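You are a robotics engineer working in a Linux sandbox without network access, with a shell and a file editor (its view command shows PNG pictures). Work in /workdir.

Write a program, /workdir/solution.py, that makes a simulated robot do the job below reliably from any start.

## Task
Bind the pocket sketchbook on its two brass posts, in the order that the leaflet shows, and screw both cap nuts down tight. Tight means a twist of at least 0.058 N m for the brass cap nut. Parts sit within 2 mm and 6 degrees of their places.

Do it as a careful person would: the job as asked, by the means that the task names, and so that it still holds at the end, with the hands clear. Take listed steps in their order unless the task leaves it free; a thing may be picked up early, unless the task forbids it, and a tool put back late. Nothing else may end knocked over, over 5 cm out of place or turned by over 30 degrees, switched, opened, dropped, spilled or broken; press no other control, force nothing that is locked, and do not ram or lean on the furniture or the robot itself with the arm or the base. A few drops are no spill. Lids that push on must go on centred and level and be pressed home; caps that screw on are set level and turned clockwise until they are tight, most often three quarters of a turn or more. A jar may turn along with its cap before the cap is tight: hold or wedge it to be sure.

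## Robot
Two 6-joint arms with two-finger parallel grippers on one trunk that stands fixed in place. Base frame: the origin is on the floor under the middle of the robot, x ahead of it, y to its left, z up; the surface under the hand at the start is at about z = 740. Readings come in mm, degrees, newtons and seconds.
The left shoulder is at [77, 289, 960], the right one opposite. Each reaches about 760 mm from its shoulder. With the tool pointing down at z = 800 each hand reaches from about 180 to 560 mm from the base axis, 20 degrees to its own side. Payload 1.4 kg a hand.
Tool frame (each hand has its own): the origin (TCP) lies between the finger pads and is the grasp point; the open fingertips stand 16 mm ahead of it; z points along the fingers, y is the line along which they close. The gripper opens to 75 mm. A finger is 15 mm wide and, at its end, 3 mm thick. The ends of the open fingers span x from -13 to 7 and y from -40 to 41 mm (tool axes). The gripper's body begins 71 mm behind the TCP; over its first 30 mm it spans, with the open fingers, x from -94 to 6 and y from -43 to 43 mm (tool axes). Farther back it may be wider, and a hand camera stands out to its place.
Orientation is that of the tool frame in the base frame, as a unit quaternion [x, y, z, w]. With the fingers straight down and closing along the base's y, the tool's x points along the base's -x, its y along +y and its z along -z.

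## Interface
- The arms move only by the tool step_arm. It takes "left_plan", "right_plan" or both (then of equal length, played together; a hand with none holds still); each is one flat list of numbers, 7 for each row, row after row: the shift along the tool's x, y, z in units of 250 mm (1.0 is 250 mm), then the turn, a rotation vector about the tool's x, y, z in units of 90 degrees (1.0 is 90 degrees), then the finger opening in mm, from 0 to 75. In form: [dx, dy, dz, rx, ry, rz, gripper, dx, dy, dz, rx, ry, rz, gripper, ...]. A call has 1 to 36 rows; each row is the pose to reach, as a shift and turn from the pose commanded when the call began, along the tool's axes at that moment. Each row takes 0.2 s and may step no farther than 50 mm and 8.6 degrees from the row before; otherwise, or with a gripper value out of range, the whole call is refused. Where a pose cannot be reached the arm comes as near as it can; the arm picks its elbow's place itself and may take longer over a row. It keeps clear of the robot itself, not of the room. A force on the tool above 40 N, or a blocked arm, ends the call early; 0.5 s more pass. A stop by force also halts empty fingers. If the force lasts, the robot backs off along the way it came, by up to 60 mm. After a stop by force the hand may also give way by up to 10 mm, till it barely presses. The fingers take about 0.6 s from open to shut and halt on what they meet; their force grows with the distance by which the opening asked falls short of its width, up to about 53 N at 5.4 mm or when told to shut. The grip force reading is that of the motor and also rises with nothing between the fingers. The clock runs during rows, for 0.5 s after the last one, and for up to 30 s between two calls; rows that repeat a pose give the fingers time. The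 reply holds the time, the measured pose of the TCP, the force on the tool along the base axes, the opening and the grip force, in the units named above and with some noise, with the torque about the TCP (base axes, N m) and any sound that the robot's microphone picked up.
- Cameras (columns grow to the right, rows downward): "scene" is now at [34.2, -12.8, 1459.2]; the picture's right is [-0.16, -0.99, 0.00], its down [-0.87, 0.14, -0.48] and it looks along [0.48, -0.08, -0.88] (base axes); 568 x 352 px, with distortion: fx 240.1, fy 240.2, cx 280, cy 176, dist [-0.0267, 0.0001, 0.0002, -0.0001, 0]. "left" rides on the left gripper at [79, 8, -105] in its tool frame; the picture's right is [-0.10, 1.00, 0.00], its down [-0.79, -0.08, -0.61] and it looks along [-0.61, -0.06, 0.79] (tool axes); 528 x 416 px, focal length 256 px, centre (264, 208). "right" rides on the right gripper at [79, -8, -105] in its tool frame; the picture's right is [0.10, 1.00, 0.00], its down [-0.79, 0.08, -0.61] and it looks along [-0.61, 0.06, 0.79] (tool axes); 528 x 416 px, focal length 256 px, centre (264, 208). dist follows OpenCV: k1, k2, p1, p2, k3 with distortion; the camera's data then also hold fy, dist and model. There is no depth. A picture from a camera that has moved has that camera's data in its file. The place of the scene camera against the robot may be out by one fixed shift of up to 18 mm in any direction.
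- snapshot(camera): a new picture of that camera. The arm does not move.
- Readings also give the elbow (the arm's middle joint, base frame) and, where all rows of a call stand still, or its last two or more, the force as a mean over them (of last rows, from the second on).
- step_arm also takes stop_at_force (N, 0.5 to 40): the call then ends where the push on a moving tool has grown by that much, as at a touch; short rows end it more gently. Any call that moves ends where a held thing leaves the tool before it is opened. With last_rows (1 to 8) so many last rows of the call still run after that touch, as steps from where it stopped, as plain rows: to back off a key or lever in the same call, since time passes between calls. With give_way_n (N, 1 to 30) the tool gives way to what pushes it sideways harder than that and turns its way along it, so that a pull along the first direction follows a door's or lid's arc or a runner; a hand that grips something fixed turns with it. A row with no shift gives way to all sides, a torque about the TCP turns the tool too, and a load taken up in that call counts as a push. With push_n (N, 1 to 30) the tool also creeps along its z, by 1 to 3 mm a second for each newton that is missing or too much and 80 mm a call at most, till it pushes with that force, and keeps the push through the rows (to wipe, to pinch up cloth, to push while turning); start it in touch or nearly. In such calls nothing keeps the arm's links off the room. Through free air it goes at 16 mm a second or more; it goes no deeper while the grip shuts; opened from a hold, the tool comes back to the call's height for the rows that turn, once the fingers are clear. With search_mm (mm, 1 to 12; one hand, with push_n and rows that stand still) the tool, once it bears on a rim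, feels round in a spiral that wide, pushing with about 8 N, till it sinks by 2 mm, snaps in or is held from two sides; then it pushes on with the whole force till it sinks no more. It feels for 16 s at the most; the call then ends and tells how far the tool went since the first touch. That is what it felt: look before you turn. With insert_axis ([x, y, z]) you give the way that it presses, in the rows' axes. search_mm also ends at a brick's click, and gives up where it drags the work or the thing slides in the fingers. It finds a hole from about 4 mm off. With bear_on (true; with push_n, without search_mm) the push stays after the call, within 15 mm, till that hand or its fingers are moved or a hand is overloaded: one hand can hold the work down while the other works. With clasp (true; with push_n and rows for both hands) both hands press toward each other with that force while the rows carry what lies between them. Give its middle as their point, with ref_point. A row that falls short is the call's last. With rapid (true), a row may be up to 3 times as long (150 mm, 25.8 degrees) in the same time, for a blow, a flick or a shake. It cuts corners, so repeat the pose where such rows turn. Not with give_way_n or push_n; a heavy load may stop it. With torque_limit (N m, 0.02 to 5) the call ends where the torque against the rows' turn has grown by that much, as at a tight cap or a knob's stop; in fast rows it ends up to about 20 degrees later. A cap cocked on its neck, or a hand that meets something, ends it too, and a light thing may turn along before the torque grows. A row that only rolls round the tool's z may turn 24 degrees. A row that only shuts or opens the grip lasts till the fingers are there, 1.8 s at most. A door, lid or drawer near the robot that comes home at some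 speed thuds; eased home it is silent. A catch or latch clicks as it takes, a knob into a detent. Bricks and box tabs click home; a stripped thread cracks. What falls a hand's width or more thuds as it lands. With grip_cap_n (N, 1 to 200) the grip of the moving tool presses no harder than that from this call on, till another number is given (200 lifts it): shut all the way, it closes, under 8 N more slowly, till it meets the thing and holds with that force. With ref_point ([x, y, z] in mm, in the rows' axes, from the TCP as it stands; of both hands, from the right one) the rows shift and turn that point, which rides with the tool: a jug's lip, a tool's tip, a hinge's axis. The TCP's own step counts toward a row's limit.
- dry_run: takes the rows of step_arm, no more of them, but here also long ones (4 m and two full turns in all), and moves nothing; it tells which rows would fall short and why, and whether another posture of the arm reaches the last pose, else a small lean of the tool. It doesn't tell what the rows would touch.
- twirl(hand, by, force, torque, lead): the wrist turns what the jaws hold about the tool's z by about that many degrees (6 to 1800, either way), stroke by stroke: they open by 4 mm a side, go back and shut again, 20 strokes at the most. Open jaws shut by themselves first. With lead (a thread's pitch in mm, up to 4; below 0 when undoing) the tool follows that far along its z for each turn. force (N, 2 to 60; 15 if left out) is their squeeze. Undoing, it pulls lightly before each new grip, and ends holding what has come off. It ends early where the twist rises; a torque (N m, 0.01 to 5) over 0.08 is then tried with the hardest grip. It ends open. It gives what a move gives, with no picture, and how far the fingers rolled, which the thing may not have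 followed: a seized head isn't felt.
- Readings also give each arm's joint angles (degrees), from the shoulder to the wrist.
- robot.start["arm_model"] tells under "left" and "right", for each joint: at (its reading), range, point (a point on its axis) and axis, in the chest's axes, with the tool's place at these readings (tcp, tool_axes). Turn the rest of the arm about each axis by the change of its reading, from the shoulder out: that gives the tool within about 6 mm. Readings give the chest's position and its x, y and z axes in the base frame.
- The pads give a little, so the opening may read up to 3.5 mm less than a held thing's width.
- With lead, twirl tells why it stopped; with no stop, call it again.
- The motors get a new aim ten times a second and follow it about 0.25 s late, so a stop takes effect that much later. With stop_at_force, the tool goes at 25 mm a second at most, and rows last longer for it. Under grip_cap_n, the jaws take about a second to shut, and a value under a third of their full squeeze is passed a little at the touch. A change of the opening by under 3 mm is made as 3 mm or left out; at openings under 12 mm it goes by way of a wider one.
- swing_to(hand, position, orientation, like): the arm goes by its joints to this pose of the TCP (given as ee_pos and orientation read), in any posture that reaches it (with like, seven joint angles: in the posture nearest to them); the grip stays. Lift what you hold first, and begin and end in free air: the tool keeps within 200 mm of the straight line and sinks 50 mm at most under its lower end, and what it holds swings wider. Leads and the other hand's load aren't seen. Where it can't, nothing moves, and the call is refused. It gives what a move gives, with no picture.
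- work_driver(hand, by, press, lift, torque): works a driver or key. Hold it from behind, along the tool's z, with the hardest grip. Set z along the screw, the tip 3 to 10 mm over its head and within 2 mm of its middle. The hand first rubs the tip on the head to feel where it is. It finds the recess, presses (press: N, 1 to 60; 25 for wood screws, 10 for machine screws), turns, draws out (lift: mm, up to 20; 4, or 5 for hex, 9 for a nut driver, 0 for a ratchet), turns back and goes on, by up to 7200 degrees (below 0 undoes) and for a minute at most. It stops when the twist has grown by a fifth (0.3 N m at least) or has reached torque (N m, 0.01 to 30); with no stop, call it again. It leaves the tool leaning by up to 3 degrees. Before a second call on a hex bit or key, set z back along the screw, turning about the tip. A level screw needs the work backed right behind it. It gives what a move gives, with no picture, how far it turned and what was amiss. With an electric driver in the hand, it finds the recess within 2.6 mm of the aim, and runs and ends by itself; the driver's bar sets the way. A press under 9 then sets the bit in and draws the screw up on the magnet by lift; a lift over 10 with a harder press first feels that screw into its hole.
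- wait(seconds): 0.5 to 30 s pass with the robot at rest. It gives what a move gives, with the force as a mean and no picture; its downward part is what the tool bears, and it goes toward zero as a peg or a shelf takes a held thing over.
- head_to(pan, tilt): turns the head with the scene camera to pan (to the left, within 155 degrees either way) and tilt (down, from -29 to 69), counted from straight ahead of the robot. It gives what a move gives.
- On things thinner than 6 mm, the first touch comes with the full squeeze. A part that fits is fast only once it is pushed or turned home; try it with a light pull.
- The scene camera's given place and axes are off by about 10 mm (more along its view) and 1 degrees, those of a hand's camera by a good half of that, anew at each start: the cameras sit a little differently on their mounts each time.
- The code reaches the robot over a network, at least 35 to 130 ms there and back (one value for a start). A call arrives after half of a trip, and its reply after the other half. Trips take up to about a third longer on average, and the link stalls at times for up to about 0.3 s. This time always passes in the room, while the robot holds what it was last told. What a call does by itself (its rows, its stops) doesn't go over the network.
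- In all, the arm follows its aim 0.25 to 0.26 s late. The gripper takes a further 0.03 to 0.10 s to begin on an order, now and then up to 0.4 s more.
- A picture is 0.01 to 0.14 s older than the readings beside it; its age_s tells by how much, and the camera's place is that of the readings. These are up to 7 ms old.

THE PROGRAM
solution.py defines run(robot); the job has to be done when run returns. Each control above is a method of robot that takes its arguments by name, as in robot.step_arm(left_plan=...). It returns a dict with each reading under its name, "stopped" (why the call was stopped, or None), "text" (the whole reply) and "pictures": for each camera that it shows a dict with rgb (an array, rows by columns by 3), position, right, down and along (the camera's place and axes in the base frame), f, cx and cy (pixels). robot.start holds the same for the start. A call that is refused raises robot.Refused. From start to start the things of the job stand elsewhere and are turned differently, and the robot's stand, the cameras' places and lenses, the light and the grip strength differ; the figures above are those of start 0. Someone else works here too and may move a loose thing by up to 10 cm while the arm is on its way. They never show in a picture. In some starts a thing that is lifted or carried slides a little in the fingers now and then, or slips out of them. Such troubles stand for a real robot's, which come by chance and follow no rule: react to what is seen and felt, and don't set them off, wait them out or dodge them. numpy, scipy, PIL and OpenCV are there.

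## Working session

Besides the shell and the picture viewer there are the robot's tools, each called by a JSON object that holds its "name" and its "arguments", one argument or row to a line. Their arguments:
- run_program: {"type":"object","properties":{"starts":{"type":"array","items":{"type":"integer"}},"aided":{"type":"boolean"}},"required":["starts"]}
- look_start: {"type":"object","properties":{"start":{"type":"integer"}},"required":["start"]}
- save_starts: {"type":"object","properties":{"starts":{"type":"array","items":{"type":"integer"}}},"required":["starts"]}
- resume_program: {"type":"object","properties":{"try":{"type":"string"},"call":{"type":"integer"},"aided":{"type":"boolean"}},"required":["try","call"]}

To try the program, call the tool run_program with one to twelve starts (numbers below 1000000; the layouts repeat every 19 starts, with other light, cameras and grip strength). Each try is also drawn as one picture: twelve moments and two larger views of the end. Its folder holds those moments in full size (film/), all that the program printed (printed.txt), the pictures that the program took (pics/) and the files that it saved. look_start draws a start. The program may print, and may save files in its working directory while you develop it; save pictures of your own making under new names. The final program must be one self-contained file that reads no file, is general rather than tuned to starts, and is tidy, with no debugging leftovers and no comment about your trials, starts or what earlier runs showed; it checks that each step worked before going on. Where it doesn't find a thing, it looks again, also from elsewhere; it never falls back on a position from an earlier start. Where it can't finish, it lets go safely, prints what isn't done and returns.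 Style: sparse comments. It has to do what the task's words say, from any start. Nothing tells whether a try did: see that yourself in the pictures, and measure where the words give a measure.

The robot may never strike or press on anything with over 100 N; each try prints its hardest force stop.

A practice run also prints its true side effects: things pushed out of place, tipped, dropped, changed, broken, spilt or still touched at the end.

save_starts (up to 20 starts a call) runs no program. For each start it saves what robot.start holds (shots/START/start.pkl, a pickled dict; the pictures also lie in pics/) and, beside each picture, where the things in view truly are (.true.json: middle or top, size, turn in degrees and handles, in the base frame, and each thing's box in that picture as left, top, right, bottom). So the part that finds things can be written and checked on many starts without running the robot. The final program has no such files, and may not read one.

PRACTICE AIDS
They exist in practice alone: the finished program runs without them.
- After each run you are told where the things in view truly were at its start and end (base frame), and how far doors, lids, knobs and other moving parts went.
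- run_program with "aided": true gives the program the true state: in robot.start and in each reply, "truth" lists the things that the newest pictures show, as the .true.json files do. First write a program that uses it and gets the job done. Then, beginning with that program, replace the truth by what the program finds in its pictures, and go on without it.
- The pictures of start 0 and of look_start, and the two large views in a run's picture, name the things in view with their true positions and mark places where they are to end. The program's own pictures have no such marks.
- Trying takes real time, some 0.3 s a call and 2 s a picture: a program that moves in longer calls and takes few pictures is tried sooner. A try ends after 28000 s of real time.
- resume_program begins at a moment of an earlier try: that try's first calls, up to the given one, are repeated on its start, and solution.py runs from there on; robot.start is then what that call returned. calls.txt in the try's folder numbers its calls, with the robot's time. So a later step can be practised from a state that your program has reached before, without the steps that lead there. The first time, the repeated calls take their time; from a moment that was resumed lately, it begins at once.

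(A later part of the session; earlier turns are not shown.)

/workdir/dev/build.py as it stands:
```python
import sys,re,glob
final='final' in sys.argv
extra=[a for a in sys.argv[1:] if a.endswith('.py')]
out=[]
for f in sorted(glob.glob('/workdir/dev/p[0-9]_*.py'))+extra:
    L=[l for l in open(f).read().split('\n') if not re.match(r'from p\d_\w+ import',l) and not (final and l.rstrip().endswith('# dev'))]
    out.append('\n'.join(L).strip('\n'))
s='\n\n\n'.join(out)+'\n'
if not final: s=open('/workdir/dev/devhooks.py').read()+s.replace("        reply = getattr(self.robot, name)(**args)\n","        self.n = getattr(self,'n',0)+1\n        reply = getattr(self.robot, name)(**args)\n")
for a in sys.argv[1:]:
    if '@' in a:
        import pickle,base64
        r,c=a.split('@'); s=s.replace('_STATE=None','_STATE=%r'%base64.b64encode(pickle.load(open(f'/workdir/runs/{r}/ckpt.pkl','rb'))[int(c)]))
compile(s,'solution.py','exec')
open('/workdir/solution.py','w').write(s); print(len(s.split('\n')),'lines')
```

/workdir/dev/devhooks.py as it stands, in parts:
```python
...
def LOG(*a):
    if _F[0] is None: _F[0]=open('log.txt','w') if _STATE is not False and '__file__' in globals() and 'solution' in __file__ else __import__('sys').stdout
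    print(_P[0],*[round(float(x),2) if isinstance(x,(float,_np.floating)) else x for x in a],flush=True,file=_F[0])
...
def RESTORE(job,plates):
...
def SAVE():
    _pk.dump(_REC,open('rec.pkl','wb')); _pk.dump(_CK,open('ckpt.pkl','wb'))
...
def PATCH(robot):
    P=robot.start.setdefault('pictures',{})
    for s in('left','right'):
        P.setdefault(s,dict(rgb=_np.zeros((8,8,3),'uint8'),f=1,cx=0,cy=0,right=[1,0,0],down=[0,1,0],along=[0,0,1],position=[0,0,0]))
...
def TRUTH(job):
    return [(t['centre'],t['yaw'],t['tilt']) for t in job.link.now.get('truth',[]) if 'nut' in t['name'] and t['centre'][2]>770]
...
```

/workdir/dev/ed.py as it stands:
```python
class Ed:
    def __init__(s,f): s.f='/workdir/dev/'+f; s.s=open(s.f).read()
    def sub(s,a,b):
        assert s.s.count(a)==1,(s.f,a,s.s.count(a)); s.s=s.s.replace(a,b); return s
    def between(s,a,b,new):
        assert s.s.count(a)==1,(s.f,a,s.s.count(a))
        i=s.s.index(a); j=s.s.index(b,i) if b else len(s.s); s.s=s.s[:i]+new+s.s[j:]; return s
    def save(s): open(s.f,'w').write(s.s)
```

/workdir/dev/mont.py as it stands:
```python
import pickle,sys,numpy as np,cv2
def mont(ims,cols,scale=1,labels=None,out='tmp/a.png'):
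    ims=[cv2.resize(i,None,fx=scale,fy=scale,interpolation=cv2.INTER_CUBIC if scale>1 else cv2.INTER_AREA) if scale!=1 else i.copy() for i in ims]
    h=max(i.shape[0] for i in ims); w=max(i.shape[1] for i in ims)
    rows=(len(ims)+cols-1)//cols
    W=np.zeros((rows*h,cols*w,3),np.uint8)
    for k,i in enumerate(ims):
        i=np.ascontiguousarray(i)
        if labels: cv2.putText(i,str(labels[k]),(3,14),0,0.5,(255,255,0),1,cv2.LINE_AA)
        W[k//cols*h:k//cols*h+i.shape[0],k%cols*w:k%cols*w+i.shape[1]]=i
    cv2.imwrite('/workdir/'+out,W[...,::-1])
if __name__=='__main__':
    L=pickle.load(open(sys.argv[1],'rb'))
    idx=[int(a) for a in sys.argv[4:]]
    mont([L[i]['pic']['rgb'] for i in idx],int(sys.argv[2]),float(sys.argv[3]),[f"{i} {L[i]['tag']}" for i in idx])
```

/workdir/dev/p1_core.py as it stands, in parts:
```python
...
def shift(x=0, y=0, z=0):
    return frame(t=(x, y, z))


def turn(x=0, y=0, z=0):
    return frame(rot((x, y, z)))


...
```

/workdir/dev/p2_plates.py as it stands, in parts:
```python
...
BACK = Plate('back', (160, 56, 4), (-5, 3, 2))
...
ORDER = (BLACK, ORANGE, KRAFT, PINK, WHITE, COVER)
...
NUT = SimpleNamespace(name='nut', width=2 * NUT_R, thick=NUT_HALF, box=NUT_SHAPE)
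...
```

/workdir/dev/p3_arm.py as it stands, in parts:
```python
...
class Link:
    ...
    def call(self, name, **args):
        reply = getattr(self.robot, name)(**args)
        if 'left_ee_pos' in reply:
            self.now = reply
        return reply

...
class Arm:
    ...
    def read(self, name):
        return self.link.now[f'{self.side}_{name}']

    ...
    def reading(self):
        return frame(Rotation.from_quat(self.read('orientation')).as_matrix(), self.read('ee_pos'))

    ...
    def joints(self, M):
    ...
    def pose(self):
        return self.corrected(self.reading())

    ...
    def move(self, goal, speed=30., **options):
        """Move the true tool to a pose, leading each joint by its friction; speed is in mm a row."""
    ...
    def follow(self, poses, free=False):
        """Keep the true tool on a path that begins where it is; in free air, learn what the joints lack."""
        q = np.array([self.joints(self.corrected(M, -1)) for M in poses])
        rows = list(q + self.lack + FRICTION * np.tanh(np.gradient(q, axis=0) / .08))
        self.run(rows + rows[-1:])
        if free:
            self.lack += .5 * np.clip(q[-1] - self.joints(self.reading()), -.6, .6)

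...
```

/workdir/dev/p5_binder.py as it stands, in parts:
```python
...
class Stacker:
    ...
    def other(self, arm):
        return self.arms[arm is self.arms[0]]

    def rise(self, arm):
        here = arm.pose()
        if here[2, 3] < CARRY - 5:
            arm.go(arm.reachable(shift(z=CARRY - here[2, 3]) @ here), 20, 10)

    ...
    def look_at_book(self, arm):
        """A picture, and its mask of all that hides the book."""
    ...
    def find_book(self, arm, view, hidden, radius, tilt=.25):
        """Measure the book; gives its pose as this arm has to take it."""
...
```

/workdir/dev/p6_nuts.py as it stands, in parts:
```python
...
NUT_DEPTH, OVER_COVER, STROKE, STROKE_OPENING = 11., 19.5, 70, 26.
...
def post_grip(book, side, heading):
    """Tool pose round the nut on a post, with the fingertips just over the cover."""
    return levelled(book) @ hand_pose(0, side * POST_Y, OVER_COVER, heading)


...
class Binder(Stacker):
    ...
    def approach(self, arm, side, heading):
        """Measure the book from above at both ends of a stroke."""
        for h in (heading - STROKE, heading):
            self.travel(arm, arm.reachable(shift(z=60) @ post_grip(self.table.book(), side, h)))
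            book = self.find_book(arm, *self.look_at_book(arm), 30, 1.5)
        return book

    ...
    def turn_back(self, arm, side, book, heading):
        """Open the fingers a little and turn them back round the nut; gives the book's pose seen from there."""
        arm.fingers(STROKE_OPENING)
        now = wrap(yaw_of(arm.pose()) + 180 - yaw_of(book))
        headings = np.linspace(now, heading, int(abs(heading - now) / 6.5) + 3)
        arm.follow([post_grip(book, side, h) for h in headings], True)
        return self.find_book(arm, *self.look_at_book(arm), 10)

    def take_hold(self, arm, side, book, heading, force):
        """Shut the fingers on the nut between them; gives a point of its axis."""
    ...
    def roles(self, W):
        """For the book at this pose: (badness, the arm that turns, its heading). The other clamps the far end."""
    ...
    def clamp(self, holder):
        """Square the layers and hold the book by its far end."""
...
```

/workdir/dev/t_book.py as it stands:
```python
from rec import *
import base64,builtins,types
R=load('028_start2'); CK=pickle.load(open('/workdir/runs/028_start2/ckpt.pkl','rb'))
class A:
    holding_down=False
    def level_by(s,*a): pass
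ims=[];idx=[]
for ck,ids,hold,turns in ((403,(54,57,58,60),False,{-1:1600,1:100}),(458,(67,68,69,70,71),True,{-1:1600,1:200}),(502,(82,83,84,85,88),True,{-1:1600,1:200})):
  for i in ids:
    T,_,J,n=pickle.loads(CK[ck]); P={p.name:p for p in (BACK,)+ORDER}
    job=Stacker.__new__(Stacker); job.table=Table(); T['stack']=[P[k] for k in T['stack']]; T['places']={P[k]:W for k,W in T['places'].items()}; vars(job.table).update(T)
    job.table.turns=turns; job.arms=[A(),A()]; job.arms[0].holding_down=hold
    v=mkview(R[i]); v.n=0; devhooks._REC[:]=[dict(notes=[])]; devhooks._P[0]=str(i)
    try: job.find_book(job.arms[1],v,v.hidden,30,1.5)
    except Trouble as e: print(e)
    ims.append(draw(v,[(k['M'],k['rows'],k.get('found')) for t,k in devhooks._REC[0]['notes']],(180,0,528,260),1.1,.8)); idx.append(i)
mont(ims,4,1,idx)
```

```bash
cd /workdir; f=runs/031_start2/log.txt; grep -E "touch|triang|inspect|track|pull|relocate|clamp|gap|HALT|TROUBLE" $f | cut -c1-170; grep "turns" $f | awk 'NR%4==0' | cut -c1-170;  grep -c "post in tool" $f; grep -E "twist|turns" $f | tail -42 | cut -c1-150
```

```text
p2 c229 triangulated [368.89 283.4  754.  ]
p2 c229 inspect [369.56 283.2  752.  ] [0. 0. 1.] 0.97 0.97 0.55 746.0
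p6 c239   touch [ 1.41  0.76 11.56] [-1.2, -0.5, 2.6]
p11 c254 track 0.98 132 [ 0.34 -0.22  0.38  0.09] E [-0.11  0.11  5.17  0.52  0.02 -0.09] [-0.1, -0.8, 1.6]
p12 c256 track 0.93 121 [ 0.4  -0.15 -0.33  0.12] E [-0.86 -0.42 -0.7   0.53  0.1  -0.26] [0.1, 0.4, 3.4]
p14 c260 pull [ 0.22 -0.03] [-0.4   0.9   1.22] [2.0, -1.2, -2.9]
p18 c277 triangulated [ 402.45 -328.22  753.49]
p18 c277 inspect [ 403.17 -328.1   752.  ] [0. 0. 1.] 1.1 1.1 0.58 746.0
p21 c285   touch [ 0.61 -0.93 10.59] [-1.0, 0.7, 3.1]
p26 c301 track 1.0 124 [-0.13  0.05 -0.   -0.01] E [-0.22 -1.53  3.3   0.04  0.17  0.09] [-0.9, -0.3, 0.6]
p27 c303 track 1.0 121 [-0.06 -0.04 -0.06 -0.04] E [ 1.39 -0.35  3.44  0.2   0.11  0.19] [-0.4, 0.2, -0.2]
p28 c305 track 1.0 123 [0.05 0.21 0.18 0.01] E [-0.92 -0.17  2.35  0.11  0.31 -0.24] [-0.1, -0.2, 0.5]
p29 c307 track 1.0 127 [ 0.1  -0.06 -0.17  0.04] E [ 1.11 -1.14  4.13 -0.18 -0.05  0.08] [1.7, 2.6, 0.6]
p30 c309 track 1.0 122 [-0.14  0.25 -0.08 -0.01] E [ 0.74 -0.64  4.03  0.01  0.05  0.2 ] [-0.4, 0.4, 0.1]
p31 c311 track 0.98 113 [ 0.88 -0.83 -0.3   0.52] E [ 0.84  0.62 -2.42  0.11 -0.02 -0.49] [-0.9, -0.6, 2.8]
p32 c316 relocate back 0.3 right 70.0 [ 0. -6.  0.] to [336.98 -22.95 744.  ] 100.0
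p37 c341 clamp 54.9 [-3.92  1.39 -1.52 -0.14 -0.34  0.2 ] [-1.3, 0.9, 3.9]
p78 c566 nut gap 0.96 [0.06 0.04 0.25]
p123 c845 nut gap 0.96 [ 0.05 -0.03 -0.24]
p46 c374 turns 1 350.0 [341.42 -26.11 778.18] 99.2 [([330.0, -31.0, 788.0], -170.0, 0), ([363.0, -24.0, 788.0], 12.0, 0)]
p50 c394 turns 1 630.0 [340.42 -26.04 778.31] 99.22 [([330.0, -32.0, 787.0], -86.0, 0), ([363.0, -25.0, 788.0], 12.0, 0)]
p54 c414 turns 1 910.0 [340.28 -26.32 778.22] 99.23 [([330.0, -32.0, 787.0], -2.0, 0), ([363.0, -25.0, 788.0], 12.0, 0)]
p58 c434 turns 1 1190.0 [340.03 -26.78 778.31] 99.12 [([330.0, -33.0, 786.0], 80.0, 0), ([363.0, -25.0, 788.0], 12.0, 0)]
p62 c454 turns 1 1470.0 [340.13 -27.14 778.29] 99.19 [([330.0, -33.0, 785.0], 163.0, 0), ([363.0, -26.0, 788.0], 12.0, 0)]
p66 c474 turns 1 1750.0 [339.89 -26.93 778.38] 99.07 [([330.0, -33.0, 785.0], -111.0, 0), ([363.0, -26.0, 788.0], 12.0, 0)]
p70 c498 turns 1 2030.0 [340.01 -27.15 778.31] 99.1 [([330.0, -33.0, 784.0], -27.0, 0), ([363.0, -26.0, 788.0], 12.0, 0)]
p74 c534 turns 1 2310.0 [340.17 -27.36 778.32] 99.11 [([330.0, -33.0, 783.0], 58.0, 0), ([363.0, -26.0, 788.0], 11.0, 0)]
p83 c580 turns -1 140.0 [340.62 -26.02 778.32] 98.92 [([330.0, -33.0, 783.0], -114.0, 0), ([363.0, -26.0, 788.0], -57.0, 0)]
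p87 c600 turns -1 420.0 [340.71 -25.67 778.24] 99.13 [([330.0, -33.0, 783.0], -112.0, 0), ([363.0, -26.0, 788.0], 27.0, 0)]
p91 c620 turns -1 700.0 [341.19 -26.78 778.1 ] 98.94 [([330.0, -33.0, 783.0], -112.0, 0), ([363.0, -26.0, 787.0], 109.0, 0)]
p95 c640 turns -1 980.0 [340.33 -25.96 778.11] 99.12 [([330.0, -33.0, 783.0], -112.0, 0), ([363.0, -26.0, 786.0], -168.0, 0)]
p99 c660 turns -1 1260.0 [340.93 -25.99 778.17] 99.15 [([330.0, -33.0, 783.0], -112.0, 0), ([363.0, -26.0, 786.0], -81.0, 0)]
p103 c680 turns -1 1540.0 [340.33 -26.26 778.23] 99.13 [([330.0, -33.0, 783.0], -111.0, 0), ([363.0, -26.0, 785.0], 2.0, 0)]
p109 c704 turns -1 1820.0 [340.55 -25.76 778.17] 99.21 [([330.0, -33.0, 783.0], -111.0, 0), ([363.0, -26.0, 785.0], 86.0, 0)]
p113 c732 turns -1 2100.0 [341.17 -26.65 778.31] 99.11 [([330.0, -33.0, 783.0], -111.0, 0), ([363.0, -26.0, 784.0], 165.0, 0)]
p117 c768 turns -1 2380.0 [340.68 -25.86 778.05] 99.16 [([330.0, -33.0, 783.0], -111.0, 0), ([363.0, -26.0, 783.0], -105.0, 0)]
p121 c834 turns -1 2660.0 [339.34 -26.19 777.92] 98.69 [([329.0, -34.0, 783.0], -112.0, 0), ([362.0, -27.0, 783.0], 165.0, 0)]
76
p114 c741   twist [0.05] -0.86 [1.8, 2.2, 0.6] [-2.41  0.49 -1.03]
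p114 c741   twist [0.02] -0.6 [4.9, 4.1, 0.9] [-3.1   1.19 -1.69]
p114 c741   twist [0.02] -0.94 [2.9, 1.4, 2.5] [-2.79  1.95 -1.48]
p115 c750 turns -1 2240.0 [340.64 -26.14 778.28] 99.21 [([330.0, -33.0, 783.0], -111.0, 0), ([363.0, -26.0, 784.0], 29.0, 0)]
p115 c750   twist [0.04] -0.56 [1.2, 1.2, 1.1] [-1.48 -0.37 -1.46]
p115 c750   twist [0.09] -0.78 [2.6, 2.0, 1.1] [-2.37 -0.31 -1.48]
p115 c750   twist [0.09] -0.96 [-2.1, -1.1, 1.4] [-2.78  0.31 -1.36]
p115 c750   twist [-0.01] -0.98 [1.6, 2.8, -1.5] [-3.18  1.36 -1.83]
p115 c750   twist [0.06] -0.52 [3.7, 3.3, 0.6] [-1.85  1.9  -1.94]
p116 c759 turns -1 2310.0 [340.95 -26.19 778.13] 99.2 [([330.0, -33.0, 783.0], -111.0, 0), ([363.0, -26.0, 784.0], -41.0, 0)]
p116 c759   twist [0.1] -1.27 [1.5, 0.4, 1.0] [-1.82 -1.07 -1.08]
p116 c759   twist [0.15] -0.95 [2.5, 0.7, 1.5] [-1.95 -0.1  -1.25]
p116 c759   twist [0.12] -1.24 [2.5, 0.0, 1.1] [-2.39  0.47 -1.26]
p116 c759   twist [0.14] -1.54 [1.9, 1.2, 1.2] [-2.46  1.61 -1.29]
p116 c759   twist [0.14] -1.05 [2.3, 1.3, 0.7] [-1.77  2.25 -1.27]
p117 c768 turns -1 2380.0 [340.68 -25.86 778.05] 99.16 [([330.0, -33.0, 783.0], -111.0, 0), ([363.0, -26.0, 783.0], -105.0, 0)]
p117 c768   twist [0.1] -1.67 [-1.0, -0.4, 0.8] [-2.03 -1.58 -1.21]
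p117 c768   twist [0.2  0.14 0.12] -1.18 [3.1, 0.2, 0.1] [-2.45 -0.39 -1.11]
p117 c768   twist [0.17 0.14] -1.59 [2.5, 0.1, 0.7] [-2.73  0.45 -1.04]
p117 c768   twist [0.15] -1.87 [1.2, 1.3, 1.3] [-2.72  1.13 -1.19]
p117 c768   twist [0.18 0.14] -1.52 [0.3, 0.5, 0.2] [-2.44  1.67 -1.16]
p118 c781 turns -1 2450.0 [340.37 -25.83 778.09] 98.93 [([329.0, -33.0, 783.0], -112.0, 0), ([363.0, -26.0, 783.0], -161.0, 0)]
p118 c781   twist [0.2  0.2  0.14 0.1 ] -1.38 [2.0, 1.1, 1.4] [-1.83 -1.4  -1.02]
p118 c781   twist [0.23 0.17 0.16 0.12 0.14] -1.39 [2.7, 0.8, 0.6] [-2.26 -0.6  -1.05]
p118 c781   twist [0.13] -1.29 [2.2, 0.8, 0.3] [-1.9   0.08 -1.02]
p118 c781   twist [0.2  0.16 0.11] -1.69 [1.3, 0.8, 0.7] [-2.81  0.86 -1.04]
p118 c781   twist [0.19 0.12] -1.41 [2.0, 1.4, 1.5] [-2.09  1.37 -1.11]
p119 c800 turns -1 2520.0 [339.87 -26.38 777.93] 98.79 [([329.0, -34.0, 783.0], -112.0, 0), ([362.0, -27.0, 783.0], 180.0, 0)]
p119 c800   twist [0.18 0.16 0.11] -1.41 [2.2, -0.1, 0.7] [-1.38 -1.33 -1.34]
p119 c800   twist [0.17 0.13] -1.8 [2.2, 0.4, 1.1] [-2.26 -0.95 -0.98]
p119 c800   twist [0.21 0.17 0.15 0.11] -1.38 [1.5, 1.3, 0.1] [-2.48 -0.02 -1.12]
p119 c800   twist [0.15] -1.15 [3.0, 1.0, 1.3] [-2.8   0.88 -0.9 ]
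p119 c800   twist [0.22 0.14 0.12] -1.78 [1.5, 2.2, 0.6] [-2.56  1.62 -0.91]
p120 c817 turns -1 2590.0 [339.9  -26.14 777.83] 98.76 [([329.0, -34.0, 783.0], -112.0, 0), ([362.0, -27.0, 783.0], 172.0, 0)]
p120 c817   twist [0.26 0.15 0.15 0.14 0.11] -1.23 [1.4, 0.6, 0.6] [-1.46 -1.29 -1.22]
p120 c817   twist [0.15] -1.29 [1.8, 0.5, 0.5] [-1.55 -0.37 -1.2 ]
p120 c817   twist [0.2  0.18 0.17 0.15 0.19] -1.1 [1.6, 1.1, 1.0] [-2.32 -0.06 -0.7 ]
p120 c817   twist [0.16] -1.25 [1.4, 1.4, 0.3] [-1.71  0.87 -0.89]
p120 c817   twist [0.16] -1.25 [2.3, 1.2, 0.4] [-2.21  1.42 -1.28]
p121 c834 turns -1 2660.0 [339.34 -26.19 777.92] 98.69 [([329.0, -34.0, 783.0], -112.0, 0), ([362.0, -27.0, 783.0], 165.0, 0)]
p121 c834   twist [0.2  0.19 0.19 0.19 0.2 ] -1.25 [1.4, -0.2, 0.7] [-1.92 -1.01 -1.2 ]
p122 c843 turns -1 2674.0 [339.79 -26.18 777.93] 98.73 [([329.0, -34.0, 783.0], -112.0, 0), ([362.0, -27.0, 783.0], 163.0, 0)]
```

View /workdir/runs/031_start2/film.png

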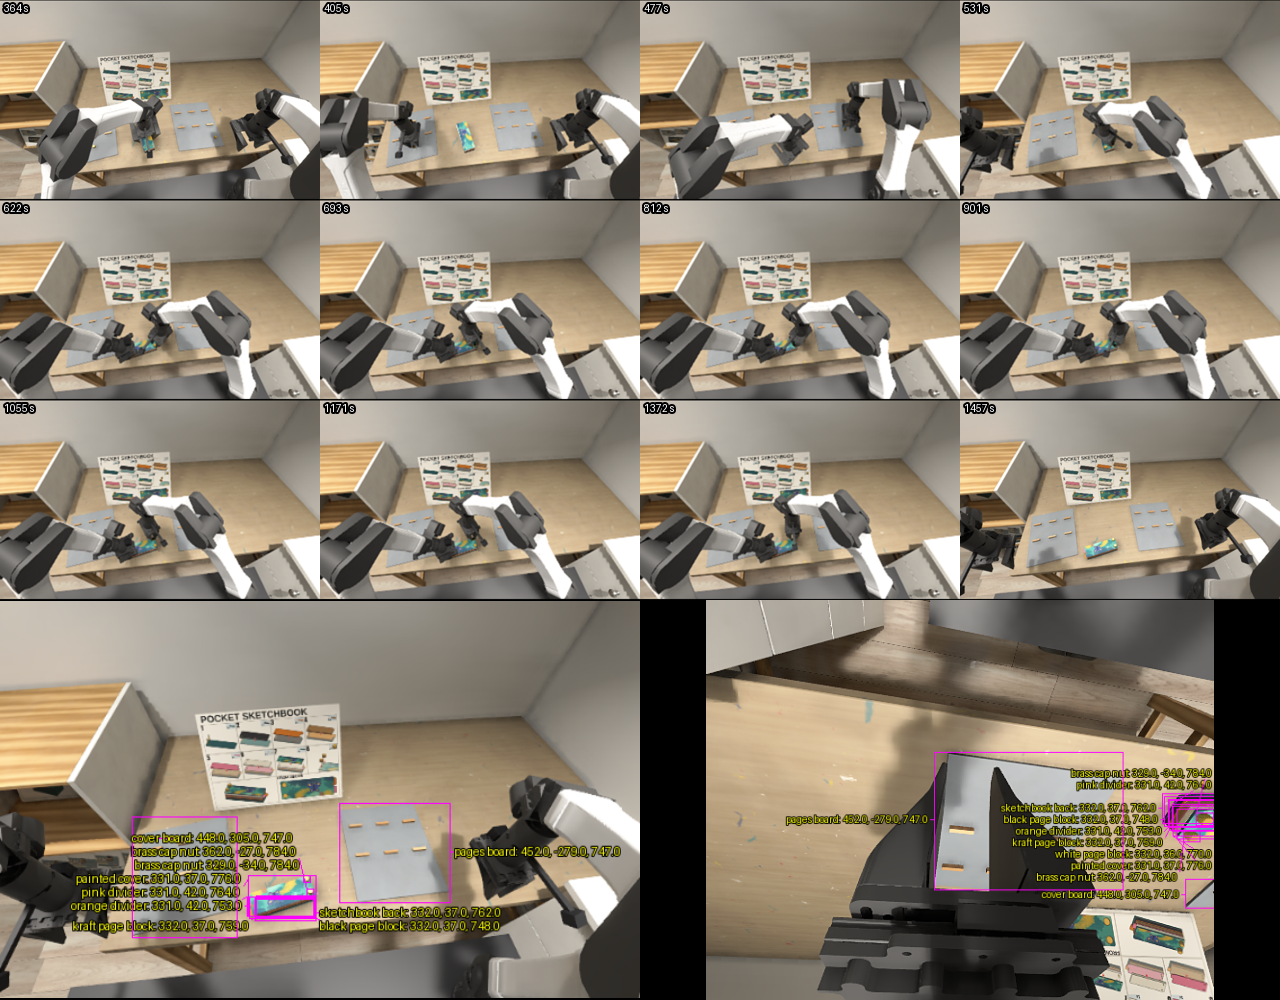

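```bash
cd /workdir; f=runs/031_start2/log.txt; grep -E "twist|turns|post in" $f | grep -E "^p7[2-8]" | cut -c1-150;  grep -E "post in" $f | tail -10; sed -n '820,835p' runs/031_start2/calls.txt | cut -c1-250; python3 dev/rec.py 031_start2 4 3 210,130,340,260 75 76 77 78 119 120 121 123
```

```text
p72 c516 turns 1 2170.0 [340.23 -27.21 778.5 ] 99.1 [([330.0, -33.0, 784.0], -167.0, 0), ([363.0, -26.0, 788.0], 12.0, 0)]
p72 c516   post in tool 0.85 0.4 18.27
p72 c516   twist [0.08] -0.71 [2.6, 2.2, 1.6] [-1.4  -0.55 -1.59]
p72 c516   twist [0.08] -0.53 [1.9, 0.8, 1.4] [-1.83  0.16 -1.79]
p72 c516   twist [0.07] -0.49 [1.7, 1.5, 1.5] [-1.89  1.09 -1.92]
p72 c516   twist [0.08] -0.46 [2.0, 2.1, 1.1] [-2.71  1.97 -2.09]
p72 c516   twist [-0.01] -0.43 [0.0, 2.2, 1.3] [-2.26  2.63 -2.02]
p73 c525 turns 1 2240.0 [339.87 -27.37 778.45] 99.07 [([330.0, -33.0, 784.0], 126.0, 0), ([363.0, -26.0, 788.0], 12.0, 0)]
p73 c525   post in tool 0.0 0.25 18.1
p73 c525   twist [0.09] -0.87 [2.2, 0.3, 1.3] [-1.26 -0.33 -1.75]
p73 c525   twist [0.05] -0.75 [1.5, 0.9, 0.6] [-1.89 -0.02 -1.72]
p73 c525   twist [0.04] -0.88 [1.3, 1.0, 0.9] [-2.34  0.75 -2.04]
p73 c525   twist [0.03] -0.8 [1.8, 0.8, 1.3] [-2.33  1.62 -2.19]
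p73 c525   twist [0.05] -0.74 [2.6, 1.5, 1.1] [-2.11  2.44 -2.17]
p74 c534 turns 1 2310.0 [340.17 -27.36 778.32] 99.11 [([330.0, -33.0, 783.0], 58.0, 0), ([363.0, -26.0, 788.0], 11.0, 0)]
p74 c534   post in tool -0.71 -0.21 19.77
p74 c534   twist [0.04] -0.87 [1.7, 0.4, 0.2] [-1.11 -0.18 -1.7 ]
p74 c534   twist [0.04] -0.85 [1.9, 1.9, 0.6] [-1.86  0.34 -1.83]
p74 c534   twist [0.03] -0.61 [-2.5, -1.3, 2.1] [-1.08  1.1  -1.85]
p74 c534   twist [0.04] -0.67 [1.7, 0.8, 1.4] [-2.33  1.94 -1.99]
p74 c534   twist [0.08] -0.68 [2.1, 1.4, 2.1] [-1.77  2.42 -1.94]
p75 c543 turns 1 2380.0 [339.7  -27.29 778.4 ] 98.99 [([330.0, -33.0, 783.0], -12.0, 0), ([363.0, -26.0, 788.0], 11.0, 0)]
p75 c543   post in tool 0.56 0.46 18.19
p75 c543   twist [0.09] -0.91 [1.9, 1.5, -0.1] [-1.39 -0.9  -1.55]
p75 c543   twist [0.05] -0.94 [1.6, 2.3, -1.0] [-2.38  0.03 -1.68]
p75 c543   twist [0.11] -0.55 [5.0, 2.3, 1.5] [-2.41  1.23 -2.11]
p75 c543   twist [0.1] -0.82 [2.6, 1.3, 1.7] [-2.59  1.97 -2.07]
p75 c543   twist [0.11] -1.03 [2.4, 0.8, 3.0] [-1.88  2.66 -2.04]
p76 c552 turns 1 2450.0 [339.54 -27.23 778.25] 98.99 [([330.0, -33.0, 783.0], -78.0, 0), ([363.0, -26.0, 788.0], 11.0, 0)]
p76 c552   post in tool 0.07 -0.31 19.22
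p76 c552   twist [0.13] -1.04 [1.6, 0.8, 0.8] [-1.62 -0.84 -1.86]
p76 c552   twist [0.1] -0.74 [2.4, 1.8, 1.1] [-2.66 -0.37 -2.04]
p76 c552   twist [0.09] -1.01 [1.4, 0.8, 1.5] [-2.28  0.68 -2.03]
p76 c552   twist [0.3  0.29 0.28 0.32 0.32] -2.14 [2.1, 0.4, 1.0] [-2.93  1.03 -2.19]
p77 c564 turns 1 2506.0 [339.58 -27.32 778.24] 98.92 [([329.0, -33.0, 783.0], -115.0, 0), ([363.0, -26.0, 788.0], 11.0, 0)]
p112 c723   post in tool -0.95 0.39 18.51
p113 c732   post in tool -0.48 -0.83 18.58
p114 c741   post in tool -0.11 0.62 18.98
p115 c750   post in tool -0.09 -0.66 18.56
p116 c759   post in tool -0.44 -0.14 18.33
p117 c768   post in tool 0.48 0.0 19.25
p118 c781   post in tool 0.73 -0.09 18.25
p119 c800   post in tool 0.03 -0.08 19.23
p120 c817   post in tool 0.6 -0.27 18.61
p121 c834   post in tool -0.22 1.08 18.53
820 1411.3 s wait
821 1412.3 s wait
822 1413.4 s wait
823 1414.4 s wait
824 1416.0 s step_arm
825 1417.5 s step_arm
826 1418.6 s wait
827 1419.7 s wait
828 1420.7 s wait
829 1421.8 s wait
830 1423.3 s step_arm
831 1424.8 s step_arm
832 1425.6 s step_arm
833 1429.0 s step_arm
834 1429.0 s snapshot
835 1430.6 s step_arm
```

View /workdir/tmp/a.png

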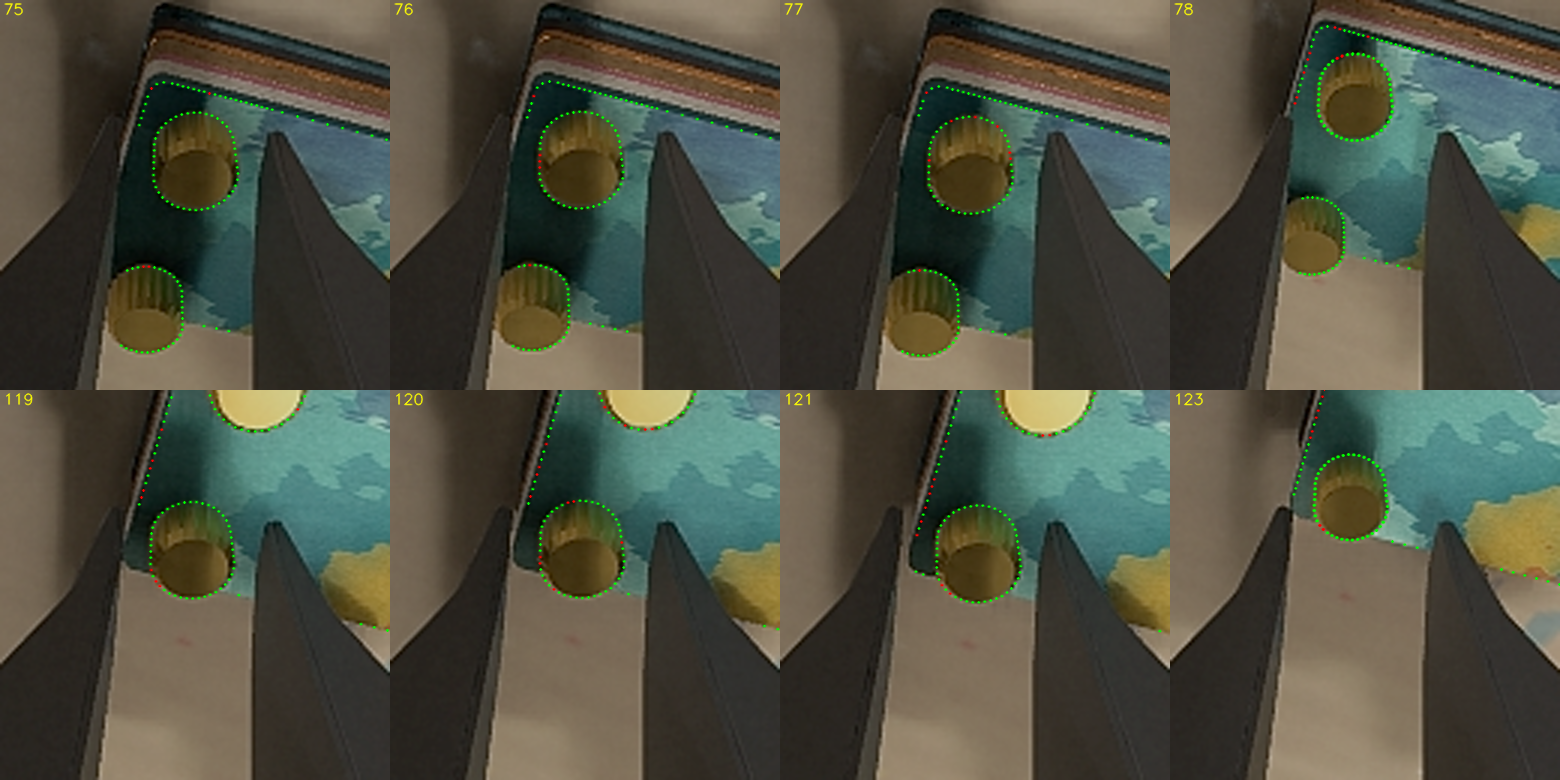

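```bash
cd /workdir; cat > dev/t_turns.py <<'E'
import sys,re,numpy as np
for run in sys.argv[1:]:
    tot={}
    for l in open(f'/workdir/runs/{run}/log.txt'):
        m=re.search(r'turns (-?1) ([\d.]+) \[(.*?)\] (-?[\d.]+) (\[.*\])',l)
        if not m: continue
        side,n=int(m[1]),float(m[2]); B=np.array(m[3].split(),float); a=np.radians(float(m[4])); P=B[:2]+17*side*np.array([-np.sin(a),np.cos(a)])
        T=eval(m[5])
        if not T: continue
        t=min(T,key=lambda t:np.hypot(*(np.array(t[0][:2])-P)))
        tot.setdefault(side,[]).append((n,t[1],t[0][2]))
    for s,v in tot.items():
        v=np.array(v); d=-np.diff(v[:,1]); d=(d+100)%360-100
        print(run,s,'true',v[0,0]+d.sum(),'nominal',v[-1,0],'last',d[-8:],'z drops at',(v[0,0]+np.cumsum(d))[np.diff(v[:,2])<0])
E
python3 dev/t_turns.py 031_start2; grep -h -i "tight\|strip\|crack" runs/02[0-7]*/printed.txt | head -5; cat dev/x_nut7.py | head -60
```

```text
031_start2 1 true 2455.0 nominal 2506.0 last [69. 70. 70. 67. 68. 70. 66. 37.] z drops at [ 489.  974. 1388. 1870. 2282.]
031_start2 -1 true 2440.0 nominal 2674.0 last [69. 70. 64. 56. 19.  8.  7.  2.] z drops at [ 487.  971. 1382. 1868. 2348.]
def nuts(r):
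    return [(t['centre'],t['yaw']) for t in r.get('truth',[]) if ('nut' in t['name'] and t['centre'][2]>770) or 'back' in t['name'] or 'painted' in t['name']]
def run(robot):
    PATCH(robot); job=Stacker(robot)
    try:
        RESTORE(job,(BACK,)+ORDER)
        T=job.table; arm,hold=job.arms
        P=np.array([321.6,7,784.]); arm.grip=28.; yaw=10
        def at(yaw,dz=0): return flat(*P,yaw)@shift(z=dz)@DOWN@shift(0,0,-10.5)
        def sweep(b,dz=0,step=7,**o):
            for k in range(8):
                a=wrap(yaw_of(arm.corrected(arm.aim))+180)
                n=int(abs(b-a)/step)+1
                if arm.step([arm.corrected(at(y,dz),-1) for y in list(np.linspace(a,b,n+1)[1:])+[b]],**o): return True
                LOG('   holder',hold.read('opening'),hold.read('finger_force'),hold.read('wrist_force'),hold.read('ee_pos'),'yaw',wrap(yaw_of(arm.pose())+180))
                if 'left the tool' not in arm.halt: return False
        def see():
            nonlocal P
            v=arm.look(); M=inv(v.pose)@flat(*P)
            M=v.align([M],nut_outline(M),18)
            M,f=v.fit(M,nut_outline,3,(3,3,1,.3,.3,.1),plain=3)
            NOTE(v,'nut',M=M,rows=nut_outline(M),found=f)
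            P=v.on_level(v.project((v.pose@M)[:3,3]),784)
            LOG(share(f),'in tool',(arm.eye@M)[:3,3],nuts(job.link.now))
        def tq(n=8):
            L=[]
            for k in range(n):
                arm.step([arm.aim]); L.append(np.r_[arm.read('torque'),arm.read('wrist_force')])
            m=np.mean(L,0); off=arm.reading()[:3,:3]@arm.wrist
            return 'tz %.3f roll %.3f lag %.2f'%(m[2],m[2]-np.cross(off,m[3:])[2]/1000,(arm.joints(arm.aim)-arm.joints(arm.reading()))[5]),m[3:]
        sweep(-10); hold.look(); LOG(hold.read('opening'),nuts(job.link.now))
        sweep(50); sweep(40,step=3); LOG('free',*tq()); see()
        for lim in (.03,.05,.07,.1,.14,.2,.3):
            sweep(40); arm.fingers(0.,53)
            sweep(0,step=2,torque_limit=lim); LOG(lim,'yaw',wrap(yaw_of(arm.pose())+180),arm.read('torque'),job.link.now.get('sound'),job.link.now['text'][:120].replace('\n',';'))
            LOG(arm.read('finger_force'),arm.read('opening'),*tq())
            arm.fingers(28.); see()
            CKPT(job)
    finally: SAVE()
```

```bash
cd /workdir; grep CKPT runs/031_start2/log.txt | tail -2; cat > dev/x_retight.py <<'E'
def run(robot):
    PATCH(robot); b=Binder(robot); RESTORE(b,(BACK,NUT)+ORDER); T=b.table
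    try:
        _,arm,heading=b.roles(T.places[BACK]); b.clamp(b.other(arm))
        for side in (-1,1):
            arm.grip=STROKE_OPENING
            book=b.approach(arm,side,heading)
            for height in (22, 0):
                arm.move(shift(z=height) @ post_grip(book, side, heading), 6)
                book = b.find_book(arm, *b.look_at_book(arm), 10)
            for force in (45,200,200,200)[:4 if side<0 else 2]:
                pivot=b.take_hold(arm,side,book,heading,force); LOG('grip',arm.read('finger_force'),arm.read('opening'))
                start=shift(*-pivot)@arm.pose()
                for k in range(8):
                    arm.follow([shift(*pivot)@turn(z=-a)@start for a in np.linspace(6*k,6*k+6,4)])
                    t=[arm.read('torque')[2]]
                    for _ in range(2): arm.link.call('wait',seconds=.5); t.append(arm.read('torque')[2])
                    LOG('   ',np.array(t),(arm.joints(arm.aim) - arm.joints(arm.reading()))[5],arm.read('finger_force'),arm.read('opening'),arm.link.now.get('sound'))
                book=b.turn_back(arm,side,book,heading); LOG('turns',side,force,TRUTH(b))
            b.rise(arm)
    finally: SAVE()
E
c=$(grep CKPT runs/031_start2/log.txt | tail -1 | awk '{print $4}'); echo $c; python3 dev/build.py dev/x_retight.py 031_start2@$c
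```

```text
p35 c333 CKPT 333 t 567.3
p123 c845 CKPT 849 t 1450.9
849
1815 lines
```

{"name": "resume_program", "arguments": {
  "try": "031_start2",
  "call": 849,
  "aided": true
}}

```text
start 2: the program ran to its end; ended at 1702 s after 195 calls; force stops 0; side effects: pocket cover is still touched; pocket back is still touched; picture: runs/032_start2/film.png
truly, at the start (base frame, mm): sketchbook back middle [397.0, 15.0, 762.0], turned 14.0 degrees; black page block middle [481.0, -365.0, 759.0], turned 0.0 degrees; orange divider middle [481.0, 310.0, 756.0], turned 9.0 degrees; kraft page block middle [462.0, 393.0, 759.0], turned 9.0 degrees; pink divider middle [486.0, -280.0, 756.0], turned 0.0 degrees; white page block middle [484.0, -195.0, 759.0], turned 180.0 degrees; painted cover middle [491.0, 226.0, 757.0], turned 9.0 degrees; brass cap nut middle [370.0, 283.0, 752.0], turned 169.0 degrees; brass cap nut middle [352.0, -369.0, 752.0], turned -145.0 degrees; pages board middle [452.0, -280.0, 747.0], turned -90.0 degrees; cover board middle [448.0, 305.0, 747.0], turned -81.0 degrees
truly, at the end (base frame, mm): sketchbook back middle [330.0, 34.0, 762.0], turned 101.0 degrees; black page block middle [330.0, 33.0, 748.0], turned 101.0 degrees; orange divider middle [329.0, 39.0, 753.0], turned 101.0 degrees; kraft page block middle [330.0, 33.0, 759.0], turned 101.0 degrees; pink divider middle [329.0, 38.0, 764.0], turned 101.0 degrees; white page block middle [330.0, 32.0, 769.0], turned 101.0 degrees; painted cover middle [329.0, 33.0, 775.0], turned 101.0 degrees; brass cap nut middle [326.0, -37.0, 783.0], turned -61.0 degrees; brass cap nut middle [359.0, -31.0, 783.0], turned 117.0 degrees; cover board middle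 [448.0, 305.0, 747.0], turned -81.0 degrees; pages board middle [452.0, -280.0, 747.0], turned -90.0 degrees; binding leaflet middle [743.0, 38.0, 873.0], turned -88.0 degrees
```

```bash
cd /workdir; grep -vE "level|book|post in" runs/032_start2/log.txt | cut -c1-150
```

```text
p0 c852 see painted cover 0.88 0.28 [-8.64 -2.13 -1.38 -0.03 -0.1   2.21]
p1 c855 see painted cover 0.85 0.14 [ 5.58  1.24 -1.12 -0.02 -0.3   0.04]
p1 c855 clamp 54.9 [-2.16 -0.08 -0.83  0.24 -0.13  0.31] [-0.9, 0.8, 3.7]
p5 c866 grip 42.6 14.3
p5 c866     [0.22 0.1  0.12] -1.42 42.4 14.3 None
p5 c866     [0.19 0.17 0.14] -1.68 42.2 14.3 None
p5 c866     [0.23 0.18 0.17] -1.78 42.2 14.3 None
p5 c866     [0.24 0.2  0.2 ] -1.95 42.9 14.6 None
p5 c866     [0.24 0.12 0.15] -1.73 43.0 14.6 None
p5 c866     [0.14 0.14 0.12] -1.51 43.4 14.6 None
p5 c866     [0.18 0.13 0.1 ] -1.72 41.8 14.3 None
p5 c866     [0.18 0.17 0.17] -1.59 41.7 14.3 None
p6 c894 turns -1 45 [([328.0, -35.0, 783.0], -59.0, 0), ([362.0, -28.0, 783.0], 157.0, 0)]
p6 c894 grip 57.7 14.3
p6 c894     [0.29 0.15 0.16] -1.64 57.9 14.3 None
p6 c894     [0.15 0.15 0.15] -1.7 58.2 14.3 None
p6 c894     [0.2  0.13 0.12] -1.58 57.9 14.3 None
p6 c894     [0.24 0.17 0.17] -1.76 58.3 14.3 None
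p6 c894     [0.3  0.22 0.18] -1.98 57.7 14.3 None
p6 c894     [0.28 0.19 0.18] -1.73 57.9 14.3 None
p6 c894     [0.31 0.25 0.16] -1.85 58.2 14.3 None
p6 c894     [0.24 0.18 0.18] -1.75 58.7 14.3 None
p7 c922 turns -1 200 [([327.0, -36.0, 783.0], -60.0, 0), ([360.0, -29.0, 783.0], 135.0, 0)]
p7 c922 grip 57.8 14.3
p7 c922     [0.15 0.17 0.15] -1.76 58.2 14.3 None
p7 c922     [0.19 0.16 0.16] -1.79 57.6 14.0 None
p7 c922     [0.31 0.21 0.23] -2.08 57.8 14.3 None
p7 c922     [0.3  0.2  0.18] -1.73 58.1 14.3 None
p7 c922     [0.25 0.19 0.19] -1.72 58.0 14.3 None
p7 c922     [0.25 0.2  0.2 ] -1.81 57.6 14.3 None
p7 c922     [0.18 0.14 0.22] -1.76 58.2 14.3 None
p7 c922     [0.18 0.19 0.14] -1.57 58.3 14.3 None
p8 c950 turns -1 200 [([326.0, -36.0, 783.0], -60.0, 0), ([360.0, -30.0, 783.0], 119.0, 0)]
p8 c950 grip 57.8 14.3
p8 c950     [0.28 0.24 0.22] -2.22 58.3 14.3 None
p8 c950     [0.26 0.25 0.28] -2.31 58.1 14.6 None
p8 c950     [0.16 0.23 0.14] -1.94 57.3 14.3 None
p8 c950     [0.26 0.19 0.2 ] -1.69 58.3 14.3 None
p8 c950     [0.37 0.38 0.37] -2.8 57.9 14.3 None
p8 c950     [0.42 0.41 0.41] -3.1 57.7 14.3 None
p8 c950     [0.31 0.3  0.31] -2.3 57.5 14.3 None
p8 c950     [0.23 0.2  0.2 ] -1.78 57.8 14.3 None
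p9 c978 turns -1 200 [([326.0, -36.0, 783.0], -60.0, 0), ([359.0, -30.0, 783.0], 117.0, 0)]
p13 c987 grip 42.0 14.6
p13 c987     [0.13 0.19 0.2 ] -1.47 43.0 14.6 None
p13 c987     [0.19 0.21 0.21] -1.47 42.5 14.6 None
p13 c987     [0.12 0.14 0.16] -1.22 41.6 14.3 None
p13 c987     [0.21 0.18 0.2 ] -1.68 41.5 14.3 None
p13 c987     [0.28 0.29 0.29] -2.33 41.0 14.3 None
p13 c987     [0.28 0.28 0.28] -1.99 41.8 14.6 None
p13 c987     [0.2  0.2  0.21] -1.53 42.3 14.6 None
p13 c987     [0.15 0.15 0.17] -1.29 41.4 14.3 None
p14 c1015 turns 1 45 [([326.0, -37.0, 783.0], -61.0, 0), ([360.0, -30.0, 783.0], 117.0, 0)]
p14 c1015 grip 58.1 14.3
p14 c1015     [0.32 0.36 0.35] -2.68 57.9 14.3 None
p14 c1015     [0.32 0.26 0.23] -1.75 58.1 14.3 None
p14 c1015     [0.17 0.18 0.15] -1.46 57.7 14.3 None
p14 c1015     [0.3  0.29 0.25] -2.08 58.2 14.0 None
p14 c1015     [0.42 0.46 0.39] -2.76 58.0 14.3 None
p14 c1015     [0.4  0.39 0.31] -2.36 57.5 14.3 None
p14 c1015     [0.27 0.27 0.29] -1.94 57.7 14.3 None
p14 c1015     [0.21 0.2  0.24] -1.19 58.2 14.3 None
p15 c1043 turns 1 200 [([326.0, -37.0, 783.0], -61.0, 0), ([359.0, -31.0, 783.0], 117.0, 0)]
```

```bash
cd /workdir; ls -ld --time-style=full-iso runs/0[12]* runs/03* | awk '{print $7,$9}' | cut -c1-8,19- | tail -32; ls -l --time-style=full-iso runs/031_start2 dev/x_retight.py dev/t_turns.py dev/ed.py dev/t_book.py dev/p5_binder.py dev/p6_nuts.py| awk '{print $7,$9}'; nproc; free -g | head -2; uptime
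```

```text
19:09:59 runs/013_start2
19:21:39 runs/014_start1
19:26:21 runs/014_start2
19:20:44 runs/014_start5
19:35:29 runs/015_start1
19:29:31 runs/015_start12
19:34:29 runs/015_start2
19:34:32 runs/015_start5
19:40:52 runs/016_start2
19:42:28 runs/017_start2
19:46:24 runs/018_start2
19:52:52 runs/019_start2
19:58:23 runs/020_start2
20:03:25 runs/021_start2
20:09:59 runs/022_start2
20:11:45 runs/023_start2
20:20:48 runs/024_start2
20:40:15 runs/025_start2
20:46:45 runs/026_start0
20:47:04 runs/026_start1
20:45:56 runs/026_start10
20:46:41 runs/026_start13
20:46:49 runs/026_start19
20:47:05 runs/026_start25
20:46:12 runs/026_start3
20:47:05 runs/026_start6
20:52:10 runs/027_start2
21:29:03 runs/028_start2
21:40:42 runs/029_start2
21:48:42 runs/030_start2
22:40:04 runs/031_start2
00:07:43 runs/032_start2
21:42:42.118821215 dev/ed.py
21:42:42.144294001 dev/p5_binder.py
21:49:29.680628666 dev/p6_nuts.py
21:32:55.230347192 dev/t_book.py
22:40:59.587272999 dev/t_turns.py
22:41:25.167227926 dev/x_retight.py
 
 
 
00:00:00.000000000 calls.txt
22:38:50.345201434 ckpt.pkl
22:40:03.990985758 film
00:00:00.000000000 film.png
22:38:50.314982236 log.txt
22:38:29.810721835 pics
22:38:53.770982401 printed.txt
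22:38:50.338982237 rec.pkl
21:49:36.699993486 solution.py
2
               total        used        free      shared  buff/cache   available
Mem:               3           0           3           0           0           3
 00:14:37 up  6:06,  0 users,  load average: 0.07, 0.04, 0.00
```

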